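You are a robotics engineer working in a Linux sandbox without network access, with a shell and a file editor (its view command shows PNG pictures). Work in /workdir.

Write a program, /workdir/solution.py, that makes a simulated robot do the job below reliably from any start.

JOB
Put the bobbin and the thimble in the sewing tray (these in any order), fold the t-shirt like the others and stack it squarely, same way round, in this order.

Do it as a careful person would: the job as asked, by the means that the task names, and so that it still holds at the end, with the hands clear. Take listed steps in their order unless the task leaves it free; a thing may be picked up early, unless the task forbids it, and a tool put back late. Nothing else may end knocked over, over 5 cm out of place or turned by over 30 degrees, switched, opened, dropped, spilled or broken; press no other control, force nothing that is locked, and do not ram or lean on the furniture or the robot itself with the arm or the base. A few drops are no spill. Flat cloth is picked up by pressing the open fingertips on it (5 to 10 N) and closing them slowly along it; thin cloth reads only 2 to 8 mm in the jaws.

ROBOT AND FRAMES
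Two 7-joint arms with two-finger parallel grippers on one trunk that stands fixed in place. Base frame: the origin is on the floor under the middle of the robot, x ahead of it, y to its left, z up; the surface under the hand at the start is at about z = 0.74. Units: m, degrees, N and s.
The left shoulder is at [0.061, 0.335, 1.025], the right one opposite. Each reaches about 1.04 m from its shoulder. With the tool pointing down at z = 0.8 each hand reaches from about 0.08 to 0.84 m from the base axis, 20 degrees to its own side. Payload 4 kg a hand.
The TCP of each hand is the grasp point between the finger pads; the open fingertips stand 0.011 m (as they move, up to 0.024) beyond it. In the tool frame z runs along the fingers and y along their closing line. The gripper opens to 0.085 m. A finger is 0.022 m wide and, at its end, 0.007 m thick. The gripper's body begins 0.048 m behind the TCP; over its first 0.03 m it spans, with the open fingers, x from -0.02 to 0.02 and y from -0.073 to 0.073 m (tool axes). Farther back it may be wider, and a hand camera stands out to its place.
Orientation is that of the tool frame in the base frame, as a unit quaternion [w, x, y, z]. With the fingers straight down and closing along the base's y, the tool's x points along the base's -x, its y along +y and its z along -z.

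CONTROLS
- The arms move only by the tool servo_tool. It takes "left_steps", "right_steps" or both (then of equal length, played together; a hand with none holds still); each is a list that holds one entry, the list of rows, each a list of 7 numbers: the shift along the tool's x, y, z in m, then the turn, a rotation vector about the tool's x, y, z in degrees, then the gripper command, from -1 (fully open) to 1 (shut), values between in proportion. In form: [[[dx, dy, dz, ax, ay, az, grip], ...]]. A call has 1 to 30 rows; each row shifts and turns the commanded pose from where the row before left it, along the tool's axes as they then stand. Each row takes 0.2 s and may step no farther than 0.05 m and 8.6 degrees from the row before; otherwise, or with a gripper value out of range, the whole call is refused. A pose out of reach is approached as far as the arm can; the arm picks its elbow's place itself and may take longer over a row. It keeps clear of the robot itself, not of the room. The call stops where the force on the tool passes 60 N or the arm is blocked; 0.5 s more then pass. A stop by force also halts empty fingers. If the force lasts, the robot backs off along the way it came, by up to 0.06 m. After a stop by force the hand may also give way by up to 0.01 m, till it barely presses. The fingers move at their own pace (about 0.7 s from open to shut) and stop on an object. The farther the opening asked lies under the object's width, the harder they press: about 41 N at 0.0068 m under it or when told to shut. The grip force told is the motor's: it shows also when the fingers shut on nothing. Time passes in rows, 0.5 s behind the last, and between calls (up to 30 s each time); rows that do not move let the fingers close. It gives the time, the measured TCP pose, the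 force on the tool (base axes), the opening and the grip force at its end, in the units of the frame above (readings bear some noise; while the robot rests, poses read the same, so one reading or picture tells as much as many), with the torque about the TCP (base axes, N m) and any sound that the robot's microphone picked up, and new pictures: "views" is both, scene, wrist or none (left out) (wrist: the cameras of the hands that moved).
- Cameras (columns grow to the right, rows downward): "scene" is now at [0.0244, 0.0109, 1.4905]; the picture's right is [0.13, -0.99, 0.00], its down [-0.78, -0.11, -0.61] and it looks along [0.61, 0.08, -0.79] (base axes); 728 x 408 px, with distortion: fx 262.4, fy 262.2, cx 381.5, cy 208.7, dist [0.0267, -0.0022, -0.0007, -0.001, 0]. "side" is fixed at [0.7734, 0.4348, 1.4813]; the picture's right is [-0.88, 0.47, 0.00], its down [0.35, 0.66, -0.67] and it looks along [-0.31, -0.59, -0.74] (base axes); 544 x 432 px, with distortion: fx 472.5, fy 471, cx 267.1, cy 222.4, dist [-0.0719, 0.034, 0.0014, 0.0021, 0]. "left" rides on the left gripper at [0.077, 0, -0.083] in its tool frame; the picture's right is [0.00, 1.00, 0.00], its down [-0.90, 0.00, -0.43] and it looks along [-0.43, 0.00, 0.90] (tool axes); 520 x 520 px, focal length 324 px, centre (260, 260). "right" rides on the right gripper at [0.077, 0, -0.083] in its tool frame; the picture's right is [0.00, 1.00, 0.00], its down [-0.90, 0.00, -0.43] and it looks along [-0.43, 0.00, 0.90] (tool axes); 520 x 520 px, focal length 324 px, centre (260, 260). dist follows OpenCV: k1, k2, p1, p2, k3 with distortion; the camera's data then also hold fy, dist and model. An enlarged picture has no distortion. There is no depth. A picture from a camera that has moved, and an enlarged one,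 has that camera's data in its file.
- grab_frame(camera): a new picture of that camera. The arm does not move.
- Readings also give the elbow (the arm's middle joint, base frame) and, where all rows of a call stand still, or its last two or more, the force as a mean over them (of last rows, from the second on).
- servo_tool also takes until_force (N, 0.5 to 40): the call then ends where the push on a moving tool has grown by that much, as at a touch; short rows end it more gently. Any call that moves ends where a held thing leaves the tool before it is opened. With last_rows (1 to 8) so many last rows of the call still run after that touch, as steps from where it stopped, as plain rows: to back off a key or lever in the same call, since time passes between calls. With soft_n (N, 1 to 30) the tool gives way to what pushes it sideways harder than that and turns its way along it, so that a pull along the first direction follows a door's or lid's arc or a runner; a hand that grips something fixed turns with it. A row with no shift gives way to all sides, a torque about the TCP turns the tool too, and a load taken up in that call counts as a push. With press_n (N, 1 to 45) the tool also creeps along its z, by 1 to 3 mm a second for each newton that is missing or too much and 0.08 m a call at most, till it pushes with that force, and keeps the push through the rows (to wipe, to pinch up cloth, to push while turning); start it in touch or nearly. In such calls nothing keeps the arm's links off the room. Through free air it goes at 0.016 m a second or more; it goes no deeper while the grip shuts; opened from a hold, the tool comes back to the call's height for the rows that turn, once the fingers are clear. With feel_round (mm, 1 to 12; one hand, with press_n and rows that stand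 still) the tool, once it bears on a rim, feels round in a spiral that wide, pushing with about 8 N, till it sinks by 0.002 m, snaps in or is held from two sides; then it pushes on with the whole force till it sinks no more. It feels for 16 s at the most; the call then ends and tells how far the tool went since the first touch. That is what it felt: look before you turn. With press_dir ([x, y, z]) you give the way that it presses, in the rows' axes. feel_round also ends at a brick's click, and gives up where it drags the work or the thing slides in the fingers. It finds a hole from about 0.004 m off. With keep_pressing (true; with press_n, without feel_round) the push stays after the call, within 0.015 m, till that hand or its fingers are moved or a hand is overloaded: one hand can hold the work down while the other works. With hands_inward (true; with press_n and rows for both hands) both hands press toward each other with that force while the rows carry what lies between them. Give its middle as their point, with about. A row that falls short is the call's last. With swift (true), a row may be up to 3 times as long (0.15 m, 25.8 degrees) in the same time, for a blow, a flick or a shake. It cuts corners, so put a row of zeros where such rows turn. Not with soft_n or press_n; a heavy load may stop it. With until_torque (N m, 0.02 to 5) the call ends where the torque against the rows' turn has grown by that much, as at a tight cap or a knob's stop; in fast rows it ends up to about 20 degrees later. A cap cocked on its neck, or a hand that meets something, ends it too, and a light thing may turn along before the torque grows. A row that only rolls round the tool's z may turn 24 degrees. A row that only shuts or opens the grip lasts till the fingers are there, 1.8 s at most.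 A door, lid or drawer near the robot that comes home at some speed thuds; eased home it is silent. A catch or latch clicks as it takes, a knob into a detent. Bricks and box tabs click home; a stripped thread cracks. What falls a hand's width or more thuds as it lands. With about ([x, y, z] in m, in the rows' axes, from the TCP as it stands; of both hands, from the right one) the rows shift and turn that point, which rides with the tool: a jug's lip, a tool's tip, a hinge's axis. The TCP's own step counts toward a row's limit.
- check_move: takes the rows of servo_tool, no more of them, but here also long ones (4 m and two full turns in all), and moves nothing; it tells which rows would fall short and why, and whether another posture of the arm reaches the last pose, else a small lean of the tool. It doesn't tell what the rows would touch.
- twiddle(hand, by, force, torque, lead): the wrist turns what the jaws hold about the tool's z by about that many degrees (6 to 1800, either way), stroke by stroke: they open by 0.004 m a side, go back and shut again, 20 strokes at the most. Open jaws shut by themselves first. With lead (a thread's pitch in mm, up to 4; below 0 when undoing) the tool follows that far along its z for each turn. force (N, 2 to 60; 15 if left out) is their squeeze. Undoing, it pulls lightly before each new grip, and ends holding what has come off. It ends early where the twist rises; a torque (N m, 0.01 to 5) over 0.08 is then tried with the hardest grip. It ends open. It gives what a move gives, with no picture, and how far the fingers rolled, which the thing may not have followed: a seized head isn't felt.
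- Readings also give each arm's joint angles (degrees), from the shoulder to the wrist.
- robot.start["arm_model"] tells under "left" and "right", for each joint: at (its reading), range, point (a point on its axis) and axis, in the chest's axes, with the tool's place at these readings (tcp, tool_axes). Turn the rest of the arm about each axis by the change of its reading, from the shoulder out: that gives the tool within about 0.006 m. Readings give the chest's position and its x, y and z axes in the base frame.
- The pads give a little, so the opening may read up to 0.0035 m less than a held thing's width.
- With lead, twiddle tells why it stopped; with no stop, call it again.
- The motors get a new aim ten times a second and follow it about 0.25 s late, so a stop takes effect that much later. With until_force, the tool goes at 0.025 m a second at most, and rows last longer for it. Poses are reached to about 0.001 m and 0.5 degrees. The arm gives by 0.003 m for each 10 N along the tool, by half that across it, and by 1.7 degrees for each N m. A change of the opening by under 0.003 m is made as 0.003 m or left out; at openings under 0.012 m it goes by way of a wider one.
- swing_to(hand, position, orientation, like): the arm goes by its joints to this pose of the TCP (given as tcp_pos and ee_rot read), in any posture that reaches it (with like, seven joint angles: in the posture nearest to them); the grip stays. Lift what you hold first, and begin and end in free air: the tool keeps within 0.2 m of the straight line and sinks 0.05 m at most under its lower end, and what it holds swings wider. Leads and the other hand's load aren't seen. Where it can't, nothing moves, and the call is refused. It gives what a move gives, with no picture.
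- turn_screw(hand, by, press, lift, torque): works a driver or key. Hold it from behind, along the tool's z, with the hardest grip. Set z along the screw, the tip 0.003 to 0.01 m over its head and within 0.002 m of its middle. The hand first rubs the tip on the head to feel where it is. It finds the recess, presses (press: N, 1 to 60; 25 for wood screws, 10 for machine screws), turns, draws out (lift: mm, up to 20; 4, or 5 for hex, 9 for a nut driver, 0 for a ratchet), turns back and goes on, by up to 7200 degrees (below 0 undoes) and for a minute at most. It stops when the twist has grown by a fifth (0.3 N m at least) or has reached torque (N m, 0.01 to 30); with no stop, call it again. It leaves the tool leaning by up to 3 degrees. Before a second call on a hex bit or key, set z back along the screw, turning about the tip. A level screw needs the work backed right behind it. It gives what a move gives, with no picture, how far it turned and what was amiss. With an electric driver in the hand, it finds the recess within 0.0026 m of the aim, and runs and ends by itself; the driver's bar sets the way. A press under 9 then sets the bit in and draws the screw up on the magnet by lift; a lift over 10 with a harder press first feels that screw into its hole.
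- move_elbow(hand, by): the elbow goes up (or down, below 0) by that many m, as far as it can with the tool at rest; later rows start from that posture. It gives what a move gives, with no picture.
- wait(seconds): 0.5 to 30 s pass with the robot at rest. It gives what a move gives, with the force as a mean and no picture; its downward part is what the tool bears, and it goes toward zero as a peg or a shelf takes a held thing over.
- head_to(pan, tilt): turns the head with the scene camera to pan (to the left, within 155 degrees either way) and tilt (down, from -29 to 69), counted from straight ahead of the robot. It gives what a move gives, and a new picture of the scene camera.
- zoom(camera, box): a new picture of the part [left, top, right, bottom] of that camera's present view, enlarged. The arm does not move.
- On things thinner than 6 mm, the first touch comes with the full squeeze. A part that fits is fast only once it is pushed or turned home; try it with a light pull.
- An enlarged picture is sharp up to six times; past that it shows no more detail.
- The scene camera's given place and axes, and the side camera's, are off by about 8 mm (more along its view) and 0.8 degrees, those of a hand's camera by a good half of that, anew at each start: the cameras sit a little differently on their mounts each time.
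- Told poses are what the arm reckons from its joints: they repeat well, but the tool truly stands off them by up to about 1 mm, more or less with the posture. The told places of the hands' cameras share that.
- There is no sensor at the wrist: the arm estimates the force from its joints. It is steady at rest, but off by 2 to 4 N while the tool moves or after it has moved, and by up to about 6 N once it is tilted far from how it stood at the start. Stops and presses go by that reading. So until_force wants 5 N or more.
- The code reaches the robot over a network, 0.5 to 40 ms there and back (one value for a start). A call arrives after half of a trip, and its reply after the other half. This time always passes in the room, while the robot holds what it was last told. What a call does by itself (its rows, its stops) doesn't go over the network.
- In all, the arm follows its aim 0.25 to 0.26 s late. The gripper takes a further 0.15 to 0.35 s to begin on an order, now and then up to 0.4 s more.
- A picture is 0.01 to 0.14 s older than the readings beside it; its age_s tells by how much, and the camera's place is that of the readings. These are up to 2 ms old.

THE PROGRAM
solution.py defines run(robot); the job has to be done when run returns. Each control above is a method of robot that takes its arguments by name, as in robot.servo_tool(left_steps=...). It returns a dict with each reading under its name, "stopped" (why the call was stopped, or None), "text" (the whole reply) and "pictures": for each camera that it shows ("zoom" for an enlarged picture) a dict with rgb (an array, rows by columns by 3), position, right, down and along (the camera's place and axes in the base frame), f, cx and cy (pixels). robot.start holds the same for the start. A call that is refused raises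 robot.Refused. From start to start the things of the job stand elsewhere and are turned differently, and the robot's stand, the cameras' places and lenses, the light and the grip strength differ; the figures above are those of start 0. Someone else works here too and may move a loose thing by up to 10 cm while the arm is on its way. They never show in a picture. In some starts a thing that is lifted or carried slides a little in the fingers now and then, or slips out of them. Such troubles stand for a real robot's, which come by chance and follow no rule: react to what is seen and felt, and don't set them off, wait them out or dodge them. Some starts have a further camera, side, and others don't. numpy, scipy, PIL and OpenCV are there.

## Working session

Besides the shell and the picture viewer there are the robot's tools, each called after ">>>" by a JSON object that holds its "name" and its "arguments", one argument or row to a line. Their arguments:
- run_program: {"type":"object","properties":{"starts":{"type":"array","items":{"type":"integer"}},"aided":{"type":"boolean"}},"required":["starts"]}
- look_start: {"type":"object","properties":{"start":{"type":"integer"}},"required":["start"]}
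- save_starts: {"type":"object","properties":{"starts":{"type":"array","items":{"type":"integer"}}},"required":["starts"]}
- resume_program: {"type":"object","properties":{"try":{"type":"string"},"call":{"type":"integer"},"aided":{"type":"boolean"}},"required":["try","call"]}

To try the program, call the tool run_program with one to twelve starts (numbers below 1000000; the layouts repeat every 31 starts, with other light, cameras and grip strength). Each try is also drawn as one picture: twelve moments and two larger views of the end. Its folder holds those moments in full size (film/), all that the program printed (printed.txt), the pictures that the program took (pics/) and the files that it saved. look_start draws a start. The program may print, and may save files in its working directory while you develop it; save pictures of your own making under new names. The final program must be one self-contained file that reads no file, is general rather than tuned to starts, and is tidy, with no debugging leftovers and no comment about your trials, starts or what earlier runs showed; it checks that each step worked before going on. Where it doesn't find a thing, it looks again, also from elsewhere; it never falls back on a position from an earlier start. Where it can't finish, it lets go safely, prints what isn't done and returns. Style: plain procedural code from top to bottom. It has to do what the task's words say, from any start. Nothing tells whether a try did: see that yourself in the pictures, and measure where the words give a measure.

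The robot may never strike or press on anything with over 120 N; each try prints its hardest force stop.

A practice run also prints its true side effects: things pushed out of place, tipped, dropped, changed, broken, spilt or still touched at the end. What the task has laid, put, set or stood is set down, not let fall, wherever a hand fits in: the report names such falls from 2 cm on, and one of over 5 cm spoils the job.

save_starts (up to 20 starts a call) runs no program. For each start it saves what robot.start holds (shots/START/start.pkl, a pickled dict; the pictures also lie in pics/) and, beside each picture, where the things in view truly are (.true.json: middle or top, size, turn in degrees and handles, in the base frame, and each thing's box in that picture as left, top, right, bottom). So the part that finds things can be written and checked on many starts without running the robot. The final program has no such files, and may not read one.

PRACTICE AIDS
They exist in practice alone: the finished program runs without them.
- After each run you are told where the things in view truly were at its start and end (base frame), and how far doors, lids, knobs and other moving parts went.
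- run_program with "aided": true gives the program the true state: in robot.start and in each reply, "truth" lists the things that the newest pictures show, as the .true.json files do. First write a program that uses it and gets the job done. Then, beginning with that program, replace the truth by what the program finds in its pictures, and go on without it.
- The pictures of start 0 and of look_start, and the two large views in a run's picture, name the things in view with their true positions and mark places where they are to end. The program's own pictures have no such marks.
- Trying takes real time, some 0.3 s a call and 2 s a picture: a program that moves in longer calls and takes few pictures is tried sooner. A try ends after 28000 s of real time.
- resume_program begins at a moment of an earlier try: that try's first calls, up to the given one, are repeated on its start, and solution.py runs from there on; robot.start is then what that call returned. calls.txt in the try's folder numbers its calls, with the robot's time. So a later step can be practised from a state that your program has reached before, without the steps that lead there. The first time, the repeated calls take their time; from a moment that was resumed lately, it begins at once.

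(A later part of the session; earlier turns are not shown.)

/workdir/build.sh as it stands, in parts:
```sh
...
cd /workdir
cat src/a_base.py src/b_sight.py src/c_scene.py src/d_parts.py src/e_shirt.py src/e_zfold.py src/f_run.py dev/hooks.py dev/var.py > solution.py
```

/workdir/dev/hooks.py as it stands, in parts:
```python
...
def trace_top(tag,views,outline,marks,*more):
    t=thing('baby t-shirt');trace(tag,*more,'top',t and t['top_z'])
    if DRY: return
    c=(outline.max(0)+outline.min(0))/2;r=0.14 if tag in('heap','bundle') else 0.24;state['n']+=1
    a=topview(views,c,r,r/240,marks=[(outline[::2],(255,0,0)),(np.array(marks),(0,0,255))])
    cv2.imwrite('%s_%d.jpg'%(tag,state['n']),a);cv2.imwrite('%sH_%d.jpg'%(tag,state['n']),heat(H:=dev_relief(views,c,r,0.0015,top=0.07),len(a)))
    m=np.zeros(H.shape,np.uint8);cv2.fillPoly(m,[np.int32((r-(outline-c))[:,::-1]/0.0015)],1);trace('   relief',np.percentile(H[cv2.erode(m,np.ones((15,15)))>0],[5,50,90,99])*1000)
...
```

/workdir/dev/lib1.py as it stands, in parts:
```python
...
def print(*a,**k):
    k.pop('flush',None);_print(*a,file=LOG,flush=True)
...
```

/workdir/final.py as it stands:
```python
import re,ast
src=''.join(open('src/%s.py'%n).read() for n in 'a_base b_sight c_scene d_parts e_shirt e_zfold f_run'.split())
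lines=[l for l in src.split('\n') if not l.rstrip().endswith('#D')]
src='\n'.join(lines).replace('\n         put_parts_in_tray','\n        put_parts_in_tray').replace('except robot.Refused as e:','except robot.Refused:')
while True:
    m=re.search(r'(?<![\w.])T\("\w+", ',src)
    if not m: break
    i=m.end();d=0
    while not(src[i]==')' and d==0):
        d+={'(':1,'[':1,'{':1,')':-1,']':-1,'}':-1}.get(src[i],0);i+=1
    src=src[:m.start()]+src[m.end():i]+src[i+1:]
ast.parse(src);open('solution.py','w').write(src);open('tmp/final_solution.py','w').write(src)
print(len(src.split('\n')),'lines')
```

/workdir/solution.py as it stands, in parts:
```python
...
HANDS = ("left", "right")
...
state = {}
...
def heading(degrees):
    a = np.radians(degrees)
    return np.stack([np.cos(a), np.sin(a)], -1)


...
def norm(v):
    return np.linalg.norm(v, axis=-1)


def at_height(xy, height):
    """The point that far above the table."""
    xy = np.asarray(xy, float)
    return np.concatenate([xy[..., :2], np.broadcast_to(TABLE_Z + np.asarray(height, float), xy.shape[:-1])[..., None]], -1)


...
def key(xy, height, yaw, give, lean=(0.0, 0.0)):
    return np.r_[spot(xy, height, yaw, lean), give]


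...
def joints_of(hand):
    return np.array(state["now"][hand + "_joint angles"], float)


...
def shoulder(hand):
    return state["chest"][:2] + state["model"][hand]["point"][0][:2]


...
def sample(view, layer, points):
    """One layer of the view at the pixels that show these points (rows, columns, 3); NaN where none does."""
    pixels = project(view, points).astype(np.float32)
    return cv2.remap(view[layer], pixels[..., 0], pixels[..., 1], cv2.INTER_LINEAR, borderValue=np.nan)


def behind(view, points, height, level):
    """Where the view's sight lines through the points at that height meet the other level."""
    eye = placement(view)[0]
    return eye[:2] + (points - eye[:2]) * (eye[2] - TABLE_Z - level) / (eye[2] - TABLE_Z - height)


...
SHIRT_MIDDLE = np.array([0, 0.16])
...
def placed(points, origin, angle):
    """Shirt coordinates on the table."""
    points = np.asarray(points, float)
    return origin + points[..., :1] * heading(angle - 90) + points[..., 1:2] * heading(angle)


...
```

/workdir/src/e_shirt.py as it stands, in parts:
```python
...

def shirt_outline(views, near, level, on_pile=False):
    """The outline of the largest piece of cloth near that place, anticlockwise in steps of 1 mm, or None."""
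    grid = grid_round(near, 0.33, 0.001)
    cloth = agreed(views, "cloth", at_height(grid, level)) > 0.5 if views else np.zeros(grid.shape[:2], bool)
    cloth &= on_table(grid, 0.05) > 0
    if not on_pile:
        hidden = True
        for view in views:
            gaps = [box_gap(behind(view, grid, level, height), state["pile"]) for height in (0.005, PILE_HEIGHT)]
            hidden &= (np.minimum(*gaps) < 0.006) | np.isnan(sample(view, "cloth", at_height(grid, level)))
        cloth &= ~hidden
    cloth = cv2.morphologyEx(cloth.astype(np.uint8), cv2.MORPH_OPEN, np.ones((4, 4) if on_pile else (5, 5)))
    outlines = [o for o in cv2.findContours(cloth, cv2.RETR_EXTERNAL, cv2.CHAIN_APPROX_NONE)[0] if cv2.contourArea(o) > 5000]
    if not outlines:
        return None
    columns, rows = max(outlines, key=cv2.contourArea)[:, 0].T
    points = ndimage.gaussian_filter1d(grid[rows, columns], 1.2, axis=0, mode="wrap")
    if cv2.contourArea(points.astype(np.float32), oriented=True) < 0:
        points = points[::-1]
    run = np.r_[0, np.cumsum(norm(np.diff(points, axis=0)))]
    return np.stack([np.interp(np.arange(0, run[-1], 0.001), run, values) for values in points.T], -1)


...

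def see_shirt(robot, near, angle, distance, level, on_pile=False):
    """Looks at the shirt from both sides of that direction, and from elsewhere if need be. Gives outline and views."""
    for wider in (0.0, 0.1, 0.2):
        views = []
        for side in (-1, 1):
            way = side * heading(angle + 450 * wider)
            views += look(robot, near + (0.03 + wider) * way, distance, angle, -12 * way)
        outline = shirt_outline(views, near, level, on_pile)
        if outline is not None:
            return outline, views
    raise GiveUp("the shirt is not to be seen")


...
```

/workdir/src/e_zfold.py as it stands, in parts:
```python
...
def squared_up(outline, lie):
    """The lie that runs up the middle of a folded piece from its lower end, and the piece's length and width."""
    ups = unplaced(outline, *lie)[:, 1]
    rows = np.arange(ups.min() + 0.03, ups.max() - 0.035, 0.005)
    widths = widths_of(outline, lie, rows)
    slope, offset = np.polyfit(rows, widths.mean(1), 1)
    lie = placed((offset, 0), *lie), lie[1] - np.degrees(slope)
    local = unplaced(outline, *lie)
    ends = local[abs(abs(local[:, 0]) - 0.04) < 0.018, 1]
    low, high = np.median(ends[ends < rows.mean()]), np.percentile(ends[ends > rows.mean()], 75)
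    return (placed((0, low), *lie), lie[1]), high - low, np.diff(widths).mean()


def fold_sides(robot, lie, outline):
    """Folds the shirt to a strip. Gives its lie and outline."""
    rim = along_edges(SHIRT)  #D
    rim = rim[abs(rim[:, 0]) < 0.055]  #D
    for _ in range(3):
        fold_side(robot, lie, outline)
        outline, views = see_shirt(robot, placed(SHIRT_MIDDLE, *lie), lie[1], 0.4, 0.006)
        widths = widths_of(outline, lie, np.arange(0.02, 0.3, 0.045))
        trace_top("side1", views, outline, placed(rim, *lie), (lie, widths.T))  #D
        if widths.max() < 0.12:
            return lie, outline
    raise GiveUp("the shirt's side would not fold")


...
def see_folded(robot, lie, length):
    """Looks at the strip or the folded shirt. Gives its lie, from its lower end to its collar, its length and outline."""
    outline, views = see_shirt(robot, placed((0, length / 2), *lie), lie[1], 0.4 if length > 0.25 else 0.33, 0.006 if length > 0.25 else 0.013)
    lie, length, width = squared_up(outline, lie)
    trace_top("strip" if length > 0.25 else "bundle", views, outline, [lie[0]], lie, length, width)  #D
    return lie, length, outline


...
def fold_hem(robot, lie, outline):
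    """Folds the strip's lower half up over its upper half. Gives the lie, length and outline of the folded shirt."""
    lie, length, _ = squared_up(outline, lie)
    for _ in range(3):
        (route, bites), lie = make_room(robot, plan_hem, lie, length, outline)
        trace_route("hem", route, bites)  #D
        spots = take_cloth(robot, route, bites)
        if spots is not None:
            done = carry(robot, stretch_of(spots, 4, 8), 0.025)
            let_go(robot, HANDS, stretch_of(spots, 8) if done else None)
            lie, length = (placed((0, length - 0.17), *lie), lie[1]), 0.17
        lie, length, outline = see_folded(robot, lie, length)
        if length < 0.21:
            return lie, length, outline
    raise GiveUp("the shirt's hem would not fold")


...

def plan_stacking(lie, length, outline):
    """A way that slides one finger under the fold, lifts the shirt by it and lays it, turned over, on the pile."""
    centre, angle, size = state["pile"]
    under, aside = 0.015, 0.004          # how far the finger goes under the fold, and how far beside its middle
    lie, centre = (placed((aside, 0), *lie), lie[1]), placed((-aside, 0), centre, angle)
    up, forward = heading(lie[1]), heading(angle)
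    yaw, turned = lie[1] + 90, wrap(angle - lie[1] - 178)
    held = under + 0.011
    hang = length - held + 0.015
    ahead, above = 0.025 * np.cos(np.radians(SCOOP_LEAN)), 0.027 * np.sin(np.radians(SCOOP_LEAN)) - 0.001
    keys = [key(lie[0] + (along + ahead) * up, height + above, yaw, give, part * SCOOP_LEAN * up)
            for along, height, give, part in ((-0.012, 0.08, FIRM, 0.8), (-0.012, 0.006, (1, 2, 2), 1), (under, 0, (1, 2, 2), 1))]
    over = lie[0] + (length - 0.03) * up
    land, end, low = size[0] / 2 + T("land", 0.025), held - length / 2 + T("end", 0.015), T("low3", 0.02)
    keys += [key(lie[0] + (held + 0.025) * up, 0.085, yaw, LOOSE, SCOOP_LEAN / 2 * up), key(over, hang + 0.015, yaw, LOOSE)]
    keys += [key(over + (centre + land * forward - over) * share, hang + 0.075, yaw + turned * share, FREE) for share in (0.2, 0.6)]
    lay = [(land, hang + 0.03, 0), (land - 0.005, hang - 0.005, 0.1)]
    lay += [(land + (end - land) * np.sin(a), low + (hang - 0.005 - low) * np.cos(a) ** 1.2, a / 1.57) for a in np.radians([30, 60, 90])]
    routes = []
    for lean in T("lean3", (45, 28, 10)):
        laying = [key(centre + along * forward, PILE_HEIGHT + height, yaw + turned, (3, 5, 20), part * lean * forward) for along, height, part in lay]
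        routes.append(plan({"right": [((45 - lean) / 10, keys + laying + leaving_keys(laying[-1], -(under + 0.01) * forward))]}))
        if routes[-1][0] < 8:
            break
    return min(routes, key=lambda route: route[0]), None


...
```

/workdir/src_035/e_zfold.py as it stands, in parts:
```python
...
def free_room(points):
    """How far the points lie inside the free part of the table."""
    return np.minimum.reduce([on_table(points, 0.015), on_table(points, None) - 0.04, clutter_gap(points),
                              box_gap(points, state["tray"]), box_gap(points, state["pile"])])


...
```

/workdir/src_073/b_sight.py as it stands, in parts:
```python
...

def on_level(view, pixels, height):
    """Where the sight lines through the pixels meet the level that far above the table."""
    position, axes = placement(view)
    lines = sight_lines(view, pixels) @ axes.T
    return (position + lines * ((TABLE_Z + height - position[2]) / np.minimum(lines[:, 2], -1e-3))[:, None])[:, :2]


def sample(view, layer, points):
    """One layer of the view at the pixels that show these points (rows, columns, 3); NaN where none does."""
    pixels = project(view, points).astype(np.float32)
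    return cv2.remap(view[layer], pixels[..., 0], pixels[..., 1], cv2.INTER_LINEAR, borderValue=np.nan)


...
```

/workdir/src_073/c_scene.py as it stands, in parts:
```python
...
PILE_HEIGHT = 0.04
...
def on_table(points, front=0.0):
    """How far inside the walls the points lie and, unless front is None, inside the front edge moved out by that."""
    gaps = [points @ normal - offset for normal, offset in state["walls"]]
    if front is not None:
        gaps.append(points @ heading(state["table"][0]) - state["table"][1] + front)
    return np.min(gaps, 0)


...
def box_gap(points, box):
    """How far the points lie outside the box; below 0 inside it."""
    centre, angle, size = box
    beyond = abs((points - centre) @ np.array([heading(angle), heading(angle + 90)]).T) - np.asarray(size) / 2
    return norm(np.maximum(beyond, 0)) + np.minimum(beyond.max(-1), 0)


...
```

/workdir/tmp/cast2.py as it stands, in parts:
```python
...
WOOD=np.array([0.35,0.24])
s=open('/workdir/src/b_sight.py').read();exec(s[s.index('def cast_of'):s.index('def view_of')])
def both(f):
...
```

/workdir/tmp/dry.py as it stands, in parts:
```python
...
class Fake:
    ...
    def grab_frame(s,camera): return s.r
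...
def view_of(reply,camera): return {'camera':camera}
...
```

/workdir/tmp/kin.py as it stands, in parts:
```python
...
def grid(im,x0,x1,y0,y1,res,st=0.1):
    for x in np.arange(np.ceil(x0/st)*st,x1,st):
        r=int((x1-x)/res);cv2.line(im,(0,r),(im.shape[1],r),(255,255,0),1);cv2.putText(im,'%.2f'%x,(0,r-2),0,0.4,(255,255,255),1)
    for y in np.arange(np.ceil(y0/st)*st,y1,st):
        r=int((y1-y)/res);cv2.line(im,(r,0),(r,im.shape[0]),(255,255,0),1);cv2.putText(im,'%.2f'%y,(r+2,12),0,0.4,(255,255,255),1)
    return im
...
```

```bash
cd /workdir; python3 - <<'EOF'
def sub(f,a,b):
    s=open(f).read()
    assert s.count(a)==1,(f,a,s.count(a))
    open(f,'w').write(s.replace(a,b))
E='src/e_shirt.py'
sub(E,'def shirt_outline(views, near, level, on_pile=False):','def shirt_outline(views, near, level):')
sub(E,'''    if not on_pile:
        hidden = True
        for view in views:
            gaps = [box_gap(behind(view, grid, level, height), state["pile"]) for height in (0.005, PILE_HEIGHT)]
            hidden &= (np.minimum(*gaps) < 0.006) | np.isnan(sample(view, "cloth", at_height(grid, level)))
        cloth &= ~hidden
    cloth = cv2.morphologyEx(cloth.astype(np.uint8), cv2.MORPH_OPEN, np.ones((4, 4) if on_pile else (5, 5)))
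''','''    hidden = np.ones_like(cloth)
    for view in views:
        gaps = [box_gap(behind(view, grid, level, height), state["pile"]) for height in (0.005, PILE_HEIGHT)]
        hidden &= (np.minimum(*gaps) < 0.006) | np.isnan(sample(view, "cloth", at_height(grid, level)))
    cloth = cv2.morphologyEx((cloth & ~hidden).astype(np.uint8), cv2.MORPH_OPEN, np.ones((5, 5)))
''')
sub(E,'def see_shirt(robot, near, angle, distance, level, on_pile=False):','def see_shirt(robot, near, angle, distance, level):')
sub(E,'shirt_outline(views, near, level, on_pile)','shirt_outline(views, near, level)')
EOF
grep -n "on_pile\|, True)" dev/hooks.py | head; python3 final.py; python3 -m pyflakes solution.py 2>&1 | head; cat > tmp/unused.py <<'EOF'
import ast,sys
src=open('solution.py').read(); t=ast.parse(src)
names={n.id for n in ast.walk(t) if isinstance(n,ast.Name) and isinstance(n.ctx,ast.Load)}
for n in t.body:
    if isinstance(n,ast.FunctionDef):
        if n.name not in names: print('unused fn',n.name)
        st={x.id for x in ast.walk(n) if isinstance(x,ast.Name) and isinstance(x.ctx,ast.Store)}|{a.arg for f in ast.walk(n) if isinstance(f,(ast.FunctionDef,ast.Lambda)) for a in f.args.args}
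        ld={x.id for x in ast.walk(n) if isinstance(x,ast.Name) and isinstance(x.ctx,ast.Load)}
        if st-ld-{'_'}: print(n.name,'unused',st-ld-{'_'})
    if isinstance(n,ast.Assign):
        for x in ast.walk(n):
            if isinstance(x,ast.Name) and isinstance(x.ctx,ast.Store) and x.id not in names: print('unused const',x.id)
import builtins
defd={n.name for n in ast.walk(t) if isinstance(n,(ast.FunctionDef,ast.ClassDef))}|{x.id for x in ast.walk(t) if isinstance(x,ast.Name) and isinstance(x.ctx,ast.Store)}|{a.arg for a in ast.walk(t) if isinstance(a,ast.arg)}|{(a.asname or a.name) for a in ast.walk(t) if isinstance(a,ast.alias)}|set(dir(builtins))|{h.name for h in ast.walk(t) if isinstance(h,ast.ExceptHandler)}
print('undefined',names-defd)
print([ (i+1,len(l)) for i,l in enumerate(src.split('\n')) if len(l)>145])
EOF
python3 tmp/unused.py; sed -n 70,128p src/c_scene.py
```

```text
1677 lines
python3.13: No module named pyflakes
unused fn on_level
blobs unused {'count'}
fold_sides unused {'views'}
see_folded unused {'width', 'views'}
plan_stacking unused {'outline'}
undefined set()
[(795, 151), (874, 150), (1437, 151), (1484, 152), (1580, 150)]
    grid = grid_round((0.6, 0.0), 0.9, 0.005)
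    cloth = cv2.erode(agreed(views, "cloth", at_height(grid, 0.02)), np.ones((7, 7))) > 0.5
    pieces = [piece for piece in blobs(cloth, grid) if len(piece) > 120]
    return np.vstack(pieces).mean(0) if pieces else None


def on_table(points, front=0.0):
    """How far inside the walls the points lie and, unless front is None, inside the front edge moved out by that."""
    gaps = [points @ normal - offset for normal, offset in state["walls"]]
    if front is not None:
        gaps.append(points @ heading(state["table"][0]) - state["table"][1] + front)
    return np.min(gaps, 0)


# A "box" is a rectangle on the table: its middle, the direction of its length, and its length and width.

def box_gap(points, box):
    """How far the points lie outside the box; below 0 inside it."""
    centre, angle, size = box
    beyond = abs((points - centre) @ np.array([heading(angle), heading(angle + 90)]).T) - np.asarray(size) / 2
    return norm(np.maximum(beyond, 0)) + np.minimum(beyond.max(-1), 0)


def find_tray(views, near, within):
    """The box of the tray's rim, or None."""
    grid = grid_round(near, within, 0.002)
    blue = ndimage.binary_closing(agreed(views, "blue", at_height(grid, TRAY_HEIGHT)) > 0.5, iterations=2)
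    pieces = [piece for piece in blobs(ndimage.binary_fill_holes(blue), grid) if 2000 < len(piece) < 5000]
    if not pieces:
        return None
    centre, size, angle = cv2.minAreaRect(min(pieces, key=lambda piece: norm(piece.mean(0) - near)).astype(np.float32))
    return np.array(centre), angle + 90 * (size[1] > size[0]), np.sort(size)[::-1]


def find_pile(views, near, within, height=PILE_HEIGHT):
    """The box of the top shirt of the pile, lengthwise toward its collar, or None."""
    grid = grid_round(near, within, 0.002)
    prints = [piece.mean(0) for piece in blobs(agreed(views, "pink", at_height(grid, height - 0.004)) > 0.5, grid) if len(piece) > 220]
    round_it = 0.05 * heading(np.arange(0, 360, 5.0))[None]
    prints = [place for place in prints if agreed(views, "cloth", at_height(place + round_it, height - 0.004)).mean() > 0.8]
    if not prints:
        return None
    centre = flower = min(prints, key=lambda place: norm(place - near))
    out, across = np.arange(0.06, 0.125, 0.001), np.arange(-0.06, 0.061, 0.003)

    def border(angle):
        """How sharply the cloth ends in that direction, and where."""
        strip = centre + out[:, None, None] * heading(angle) + across[:, None] * heading(angle + 90)
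        share = agreed(views, "cloth", at_height(strip, height - 0.01)).mean(1)
        drop = -np.gradient(ndimage.gaussian_filter1d(share, 2.0))
        return drop.max(), out[drop.argmax()]

    for _ in range(2):
        borders = np.array([border(angle) for angle in range(360)]).reshape(4, 90, 2)
        angle = int(ndimage.gaussian_filter1d(borders[..., 0].sum(0), 2.0, mode="wrap").argmax())
        reaches = borders[:, angle, 1]
        centre = centre + reaches @ heading(angle + np.arange(0, 360, 90)) / 2
    sizes = reaches + np.roll(reaches, 2)
```

```bash
cd /workdir; grep -n "on_level" src/*.py dev/*.py tmp/*.py | cut -c1-110 | head; grep -n "def blobs" -A6 src/c_scene.py; python3 - <<'EOF'
def sub(f,a,b):
    s=open(f).read()
    assert s.count(a)==1,(f,a,s.count(a))
    open(f,'w').write(s.replace(a,b))
s=open('src/b_sight.py').read(); i=s.index('def on_level'); j=s.index('def sample(')
open('dev/hooks.py','a').write('\n\n'+s[i:j]); open('src/b_sight.py','w').write(s[:i]+s[j:])
Z='src/e_zfold.py'
sub(Z,'''    outline, views = see_shirt(robot, placed((0, length / 2), *lie), lie[1], 0.4 if length > 0.25 else 0.33, 0.006 if length > 0.25 else 0.013)
    lie, length, width = squared_up(outline, lie)
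    trace_top("strip" if length > 0.25 else "bundle", views, outline, [lie[0]], lie, length, width)  #D
''','''    distance, level = (0.4, 0.006) if length > 0.25 else (0.33, 0.013)
    outline, _ = see_shirt(robot, placed((0, length / 2), *lie), lie[1], distance, level)
    views = _  #D
    lie, length = squared_up(outline, lie)
    trace_top("strip" if length > 0.25 else "bundle", views, outline, [lie[0]], lie, length, state["width"])  #D
''')
sub(Z,'''    return (placed((0, low), *lie), lie[1]), high - low, np.diff(widths).mean()
''','''    state["width"] = np.diff(widths).mean()  #D
    return (placed((0, low), *lie), lie[1]), high - low
''')
sub(Z,"and the piece's length and width.","and the piece's length.")
sub(Z,'lie, length, _ = squared_up(outline, lie)','lie, length = squared_up(outline, lie)')
sub(Z,'''        outline, views = see_shirt(robot, placed(SHIRT_MIDDLE, *lie), lie[1], 0.4, 0.006)
''','''        outline, _ = see_shirt(robot, placed(SHIRT_MIDDLE, *lie), lie[1], 0.4, 0.006)
        views = _  #D
''')
sub(Z,'def plan_stacking(lie, length, outline):','def plan_stacking(lie, length, _outline):')
EOF
grep -n "squared_up" src/*.py dev/*.py | cut -c1-140; python3 final.py; awk 'length>145 {print NR": "$0}' solution.py; grep -n "blobs(" src/*.py | head -3
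```

```text
src/b_sight.py:83:def on_level(view, pixels, height):
tmp/final_solution.py:560:def on_level(view, pixels, height):
tmp/old_sol.py:557:def on_level(view, pixels, height):
tmp/sol_dry.py:504:def on_level(view, pixels, height):
62:def blobs(mask, grid):
63-    """The pieces of a mask over a grid, each as its points."""
64-    labels, count = ndimage.label(mask)
65-    return [grid[box][labels[box] == i + 1] for i, box in enumerate(ndimage.find_objects(labels))]
66-
67-
68-def find_work(views):
src/e_zfold.py:75:def squared_up(outline, lie):
src/e_zfold.py:171:    lie, length = squared_up(outline, lie)
src/e_zfold.py:226:    lie, length = squared_up(outline, lie)
1671 lines
788:     solid, heights = (on_table(grid) > 0.025) & (box_gap(grid, state["tray"]) > 0.02) & (box_gap(grid, state["pile"]) > 0.02), np.zeros(grid.shape[:2])
867:             far.append(view_of(robot.grab_frame(camera="scene") | {k: state["now"][k] for k in ("left_joint angles", "right_joint angles")}, "scene"))
1430:         return [(abs(more) / 20, [key(place, low + up, lie[1] + more + angle, give) for place, angle, up, give in steps]) for more in (0, 45, -45, 90)]
1477:                 cost += 60 * np.maximum(norm(corner - shoulder(hand)) - 0.7, 0) + 400 * np.maximum(0.025 - free_room(corner - 0.01 * heading(angle)), 0)
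1574:         laying = [key(centre + along * forward, PILE_HEIGHT + height, yaw + turned, (3, 5, 20), part * lean * forward) for along, height, part in lay]
src/c_scene.py:24:    wood = max(blobs(warm & (norm(grid - state["middle"]) < 0.8), grid), key=len)[::5]
src/c_scene.py:62:def blobs(mask, grid):
src/c_scene.py:72:    pieces = [piece for piece in blobs(cloth, grid) if len(piece) > 120]
```

```bash
cd /workdir; python3 - <<'EOF'
def sub(f,a,b):
    s=open(f).read()
    assert s.count(a)==1,(f,a,s.count(a))
    open(f,'w').write(s.replace(a,b))
C='src/c_scene.py';Z='src/e_zfold.py'
sub(C,'labels, count = ndimage.label(mask)','labels = ndimage.label(mask)[0]')
sub(C,'''    solid, heights = (on_table(grid) > 0.025) & (box_gap(grid, state["tray"]) > 0.02) & (box_gap(grid, state["pile"]) > 0.02), np.zeros(grid.shape[:2])
''','''    solid = (on_table(grid) > 0.025) & (box_gap(grid, state["tray"]) > 0.02) & (box_gap(grid, state["pile"]) > 0.02)
    heights = np.zeros(grid.shape[:2])
''')
sub(C,'''            far.append(view_of(robot.grab_frame(camera="scene") | {k: state["now"][k] for k in ("left_joint angles", "right_joint angles")}, "scene"))
''','''            joints = {name + "_joint angles": joints_of(name) for name in HANDS}
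            far.append(view_of(robot.grab_frame(camera="scene") | joints, "scene"))
''')
sub(Z,'''        return [(abs(more) / 20, [key(place, low + up, lie[1] + more + angle, give) for place, angle, up, give in steps]) for more in (0, 45, -45, 90)]
''','''        return [(abs(more) / 20, [key(place, low + up, lie[1] + more + angle, give) for place, angle, up, give in steps])
                for more in (0, 45, -45, 90)]
''')
sub(Z,'''                cost += 60 * np.maximum(norm(corner - shoulder(hand)) - 0.7, 0) + 400 * np.maximum(0.025 - free_room(corner - 0.01 * heading(angle)), 0)
''','''                cost += 60 * np.maximum(norm(corner - shoulder(hand)) - 0.7, 0)
                cost += 400 * np.maximum(0.025 - free_room(corner - 0.01 * heading(angle)), 0)
''')
sub(Z,'''        laying = [key(centre + along * forward, PILE_HEIGHT + height, yaw + turned, (3, 5, 20), part * lean * forward) for along, height, part in lay]
''','''        laying = [key(centre + along * forward, PILE_HEIGHT + height, yaw + turned, (3, 5, 20), part * lean * forward)
                  for along, height, part in lay]
''')
EOF
./build.sh; (time python3 tmp/dry.py 3) 2>&1 | tail -15 | cut -c1-200; python3 final.py; python3 tmp/unused.py; grep -n -i "trace\|shot(\|#D\|print(\|start [0-9]\|layout\|trial" solution.py; cp -r src src_074
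```

```text
188 route slide 0 {'left': 0} real 46 None
188     left (78,0,0) (78,0,0) (94,0,0) (110,0,0) (126,0,0) (126,0,0)
198 slid ([-0.  0. -0. -0.  0. -0.])
207 route stack 3.482 {'right': 0} real 47 None
207     right (-144,-26,36) (-144,-32,44) (-144,-32,44) (-144,-16,22) (-144,-0,0) (-133,-0,-0) (-112,-0,-0) (-91,-0,-0) (-91,3,-0) (-91,9,-0) (-91,17,-1) (-91,10,-1) (-91,10,-1) (-91,21,-2)
214 scooped 0.011 [   0.406   -0.085    0.754 -144.     -32.33    44.496]
219 carry None (0.011)
224 carry None (0.011)
227 pat 0 {'right': 0}
252 END real 47
258 check ([0. 0.] 0 [0.178 0.163] [0.178 0.163])

real	0m48.592s
user	0m55.207s
sys	0m0.623s
1676 lines
plan_stacking unused {'_outline'}
undefined set()
[]
227:    def trial(changes, counts, stiffness):
248:            probes = trial(changes + np.vstack([np.zeros(size), 0.02 * np.eye(size)]), counts, stiffness)[0]
252:            misses, _, bent, _ = trial(changes + shares * step, counts, stiffness)
258:        misses, least, bent, tracks = trial(changes[None], counts, 1.5)
1671:        print("Stopped, as %s. Not done: %s." % (reason, "; ".join(to_do)))
1675:        print("The hands are not back at rest, as %s." % reason)
```

```bash
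cd /workdir; sed -i 's/\btrial(/weigh(/g' src/a_base.py; python3 final.py; tail -42 solution.py; rm -rf src_074; cp -r src src_074
```

```text
1676 lines
    """Pats the shirt on the pile flat, from its middle to its fold."""
    centre, angle, _ = state["pile"]
    pats = [(0.0, 0.0, 0.08), (0.0, -0.035, 0.03)]
    pats += [(across, along, 0.075) for along in (-0.035, -0.062) for across in (0.022, -0.022)]
    pat(robot, [(placed((across, along), centre, angle), angle + 90, width) for across, along, width in pats], PILE_HEIGHT + 0.002)


# ---------------------------------------------------------------- the job

def stand_clear(robot):
    """Sets down what a hand still holds, and takes both hands to their rests."""
    for hand in HANDS:
        if state["grip"][hand] > 0.9:
            if opening(hand) > HOLDING:
                touch_down(robot, hand, raised(here(hand), TABLE_Z + 0.01 - here(hand)[2]), 0.01, 6)
            let_go(robot, [hand], width=opening(hand) + 0.02)
    if "rest" in state:
        travel(robot, {})


def run(robot):
    begin(robot)
    to_do = ["put the bobbin and the thimble in the tray", "fold the t-shirt", "stack it squarely"]
    try:
        views = survey(robot)
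        state["heap"] = find_heap(views)
        put_parts_in_tray(robot, views)
        to_do.pop(0)
        lie, outline = spread_shirt(robot)
        lie, outline = fold_sides(robot, lie, outline)
        lie, length, outline = fold_hem(robot, lie, outline)
        to_do.pop(0)
        follow_pile(robot)
        stack(robot, lie, length, outline)
        smooth(robot)
        check_stack(robot)
    except (GiveUp, robot.Refused) as reason:
        print("Stopped, as %s. Not done: %s." % (reason, "; ".join(to_do)))
    try:
        stand_clear(robot)
    except (GiveUp, robot.Refused) as reason:
        print("The hands are not back at rest, as %s." % reason)
```

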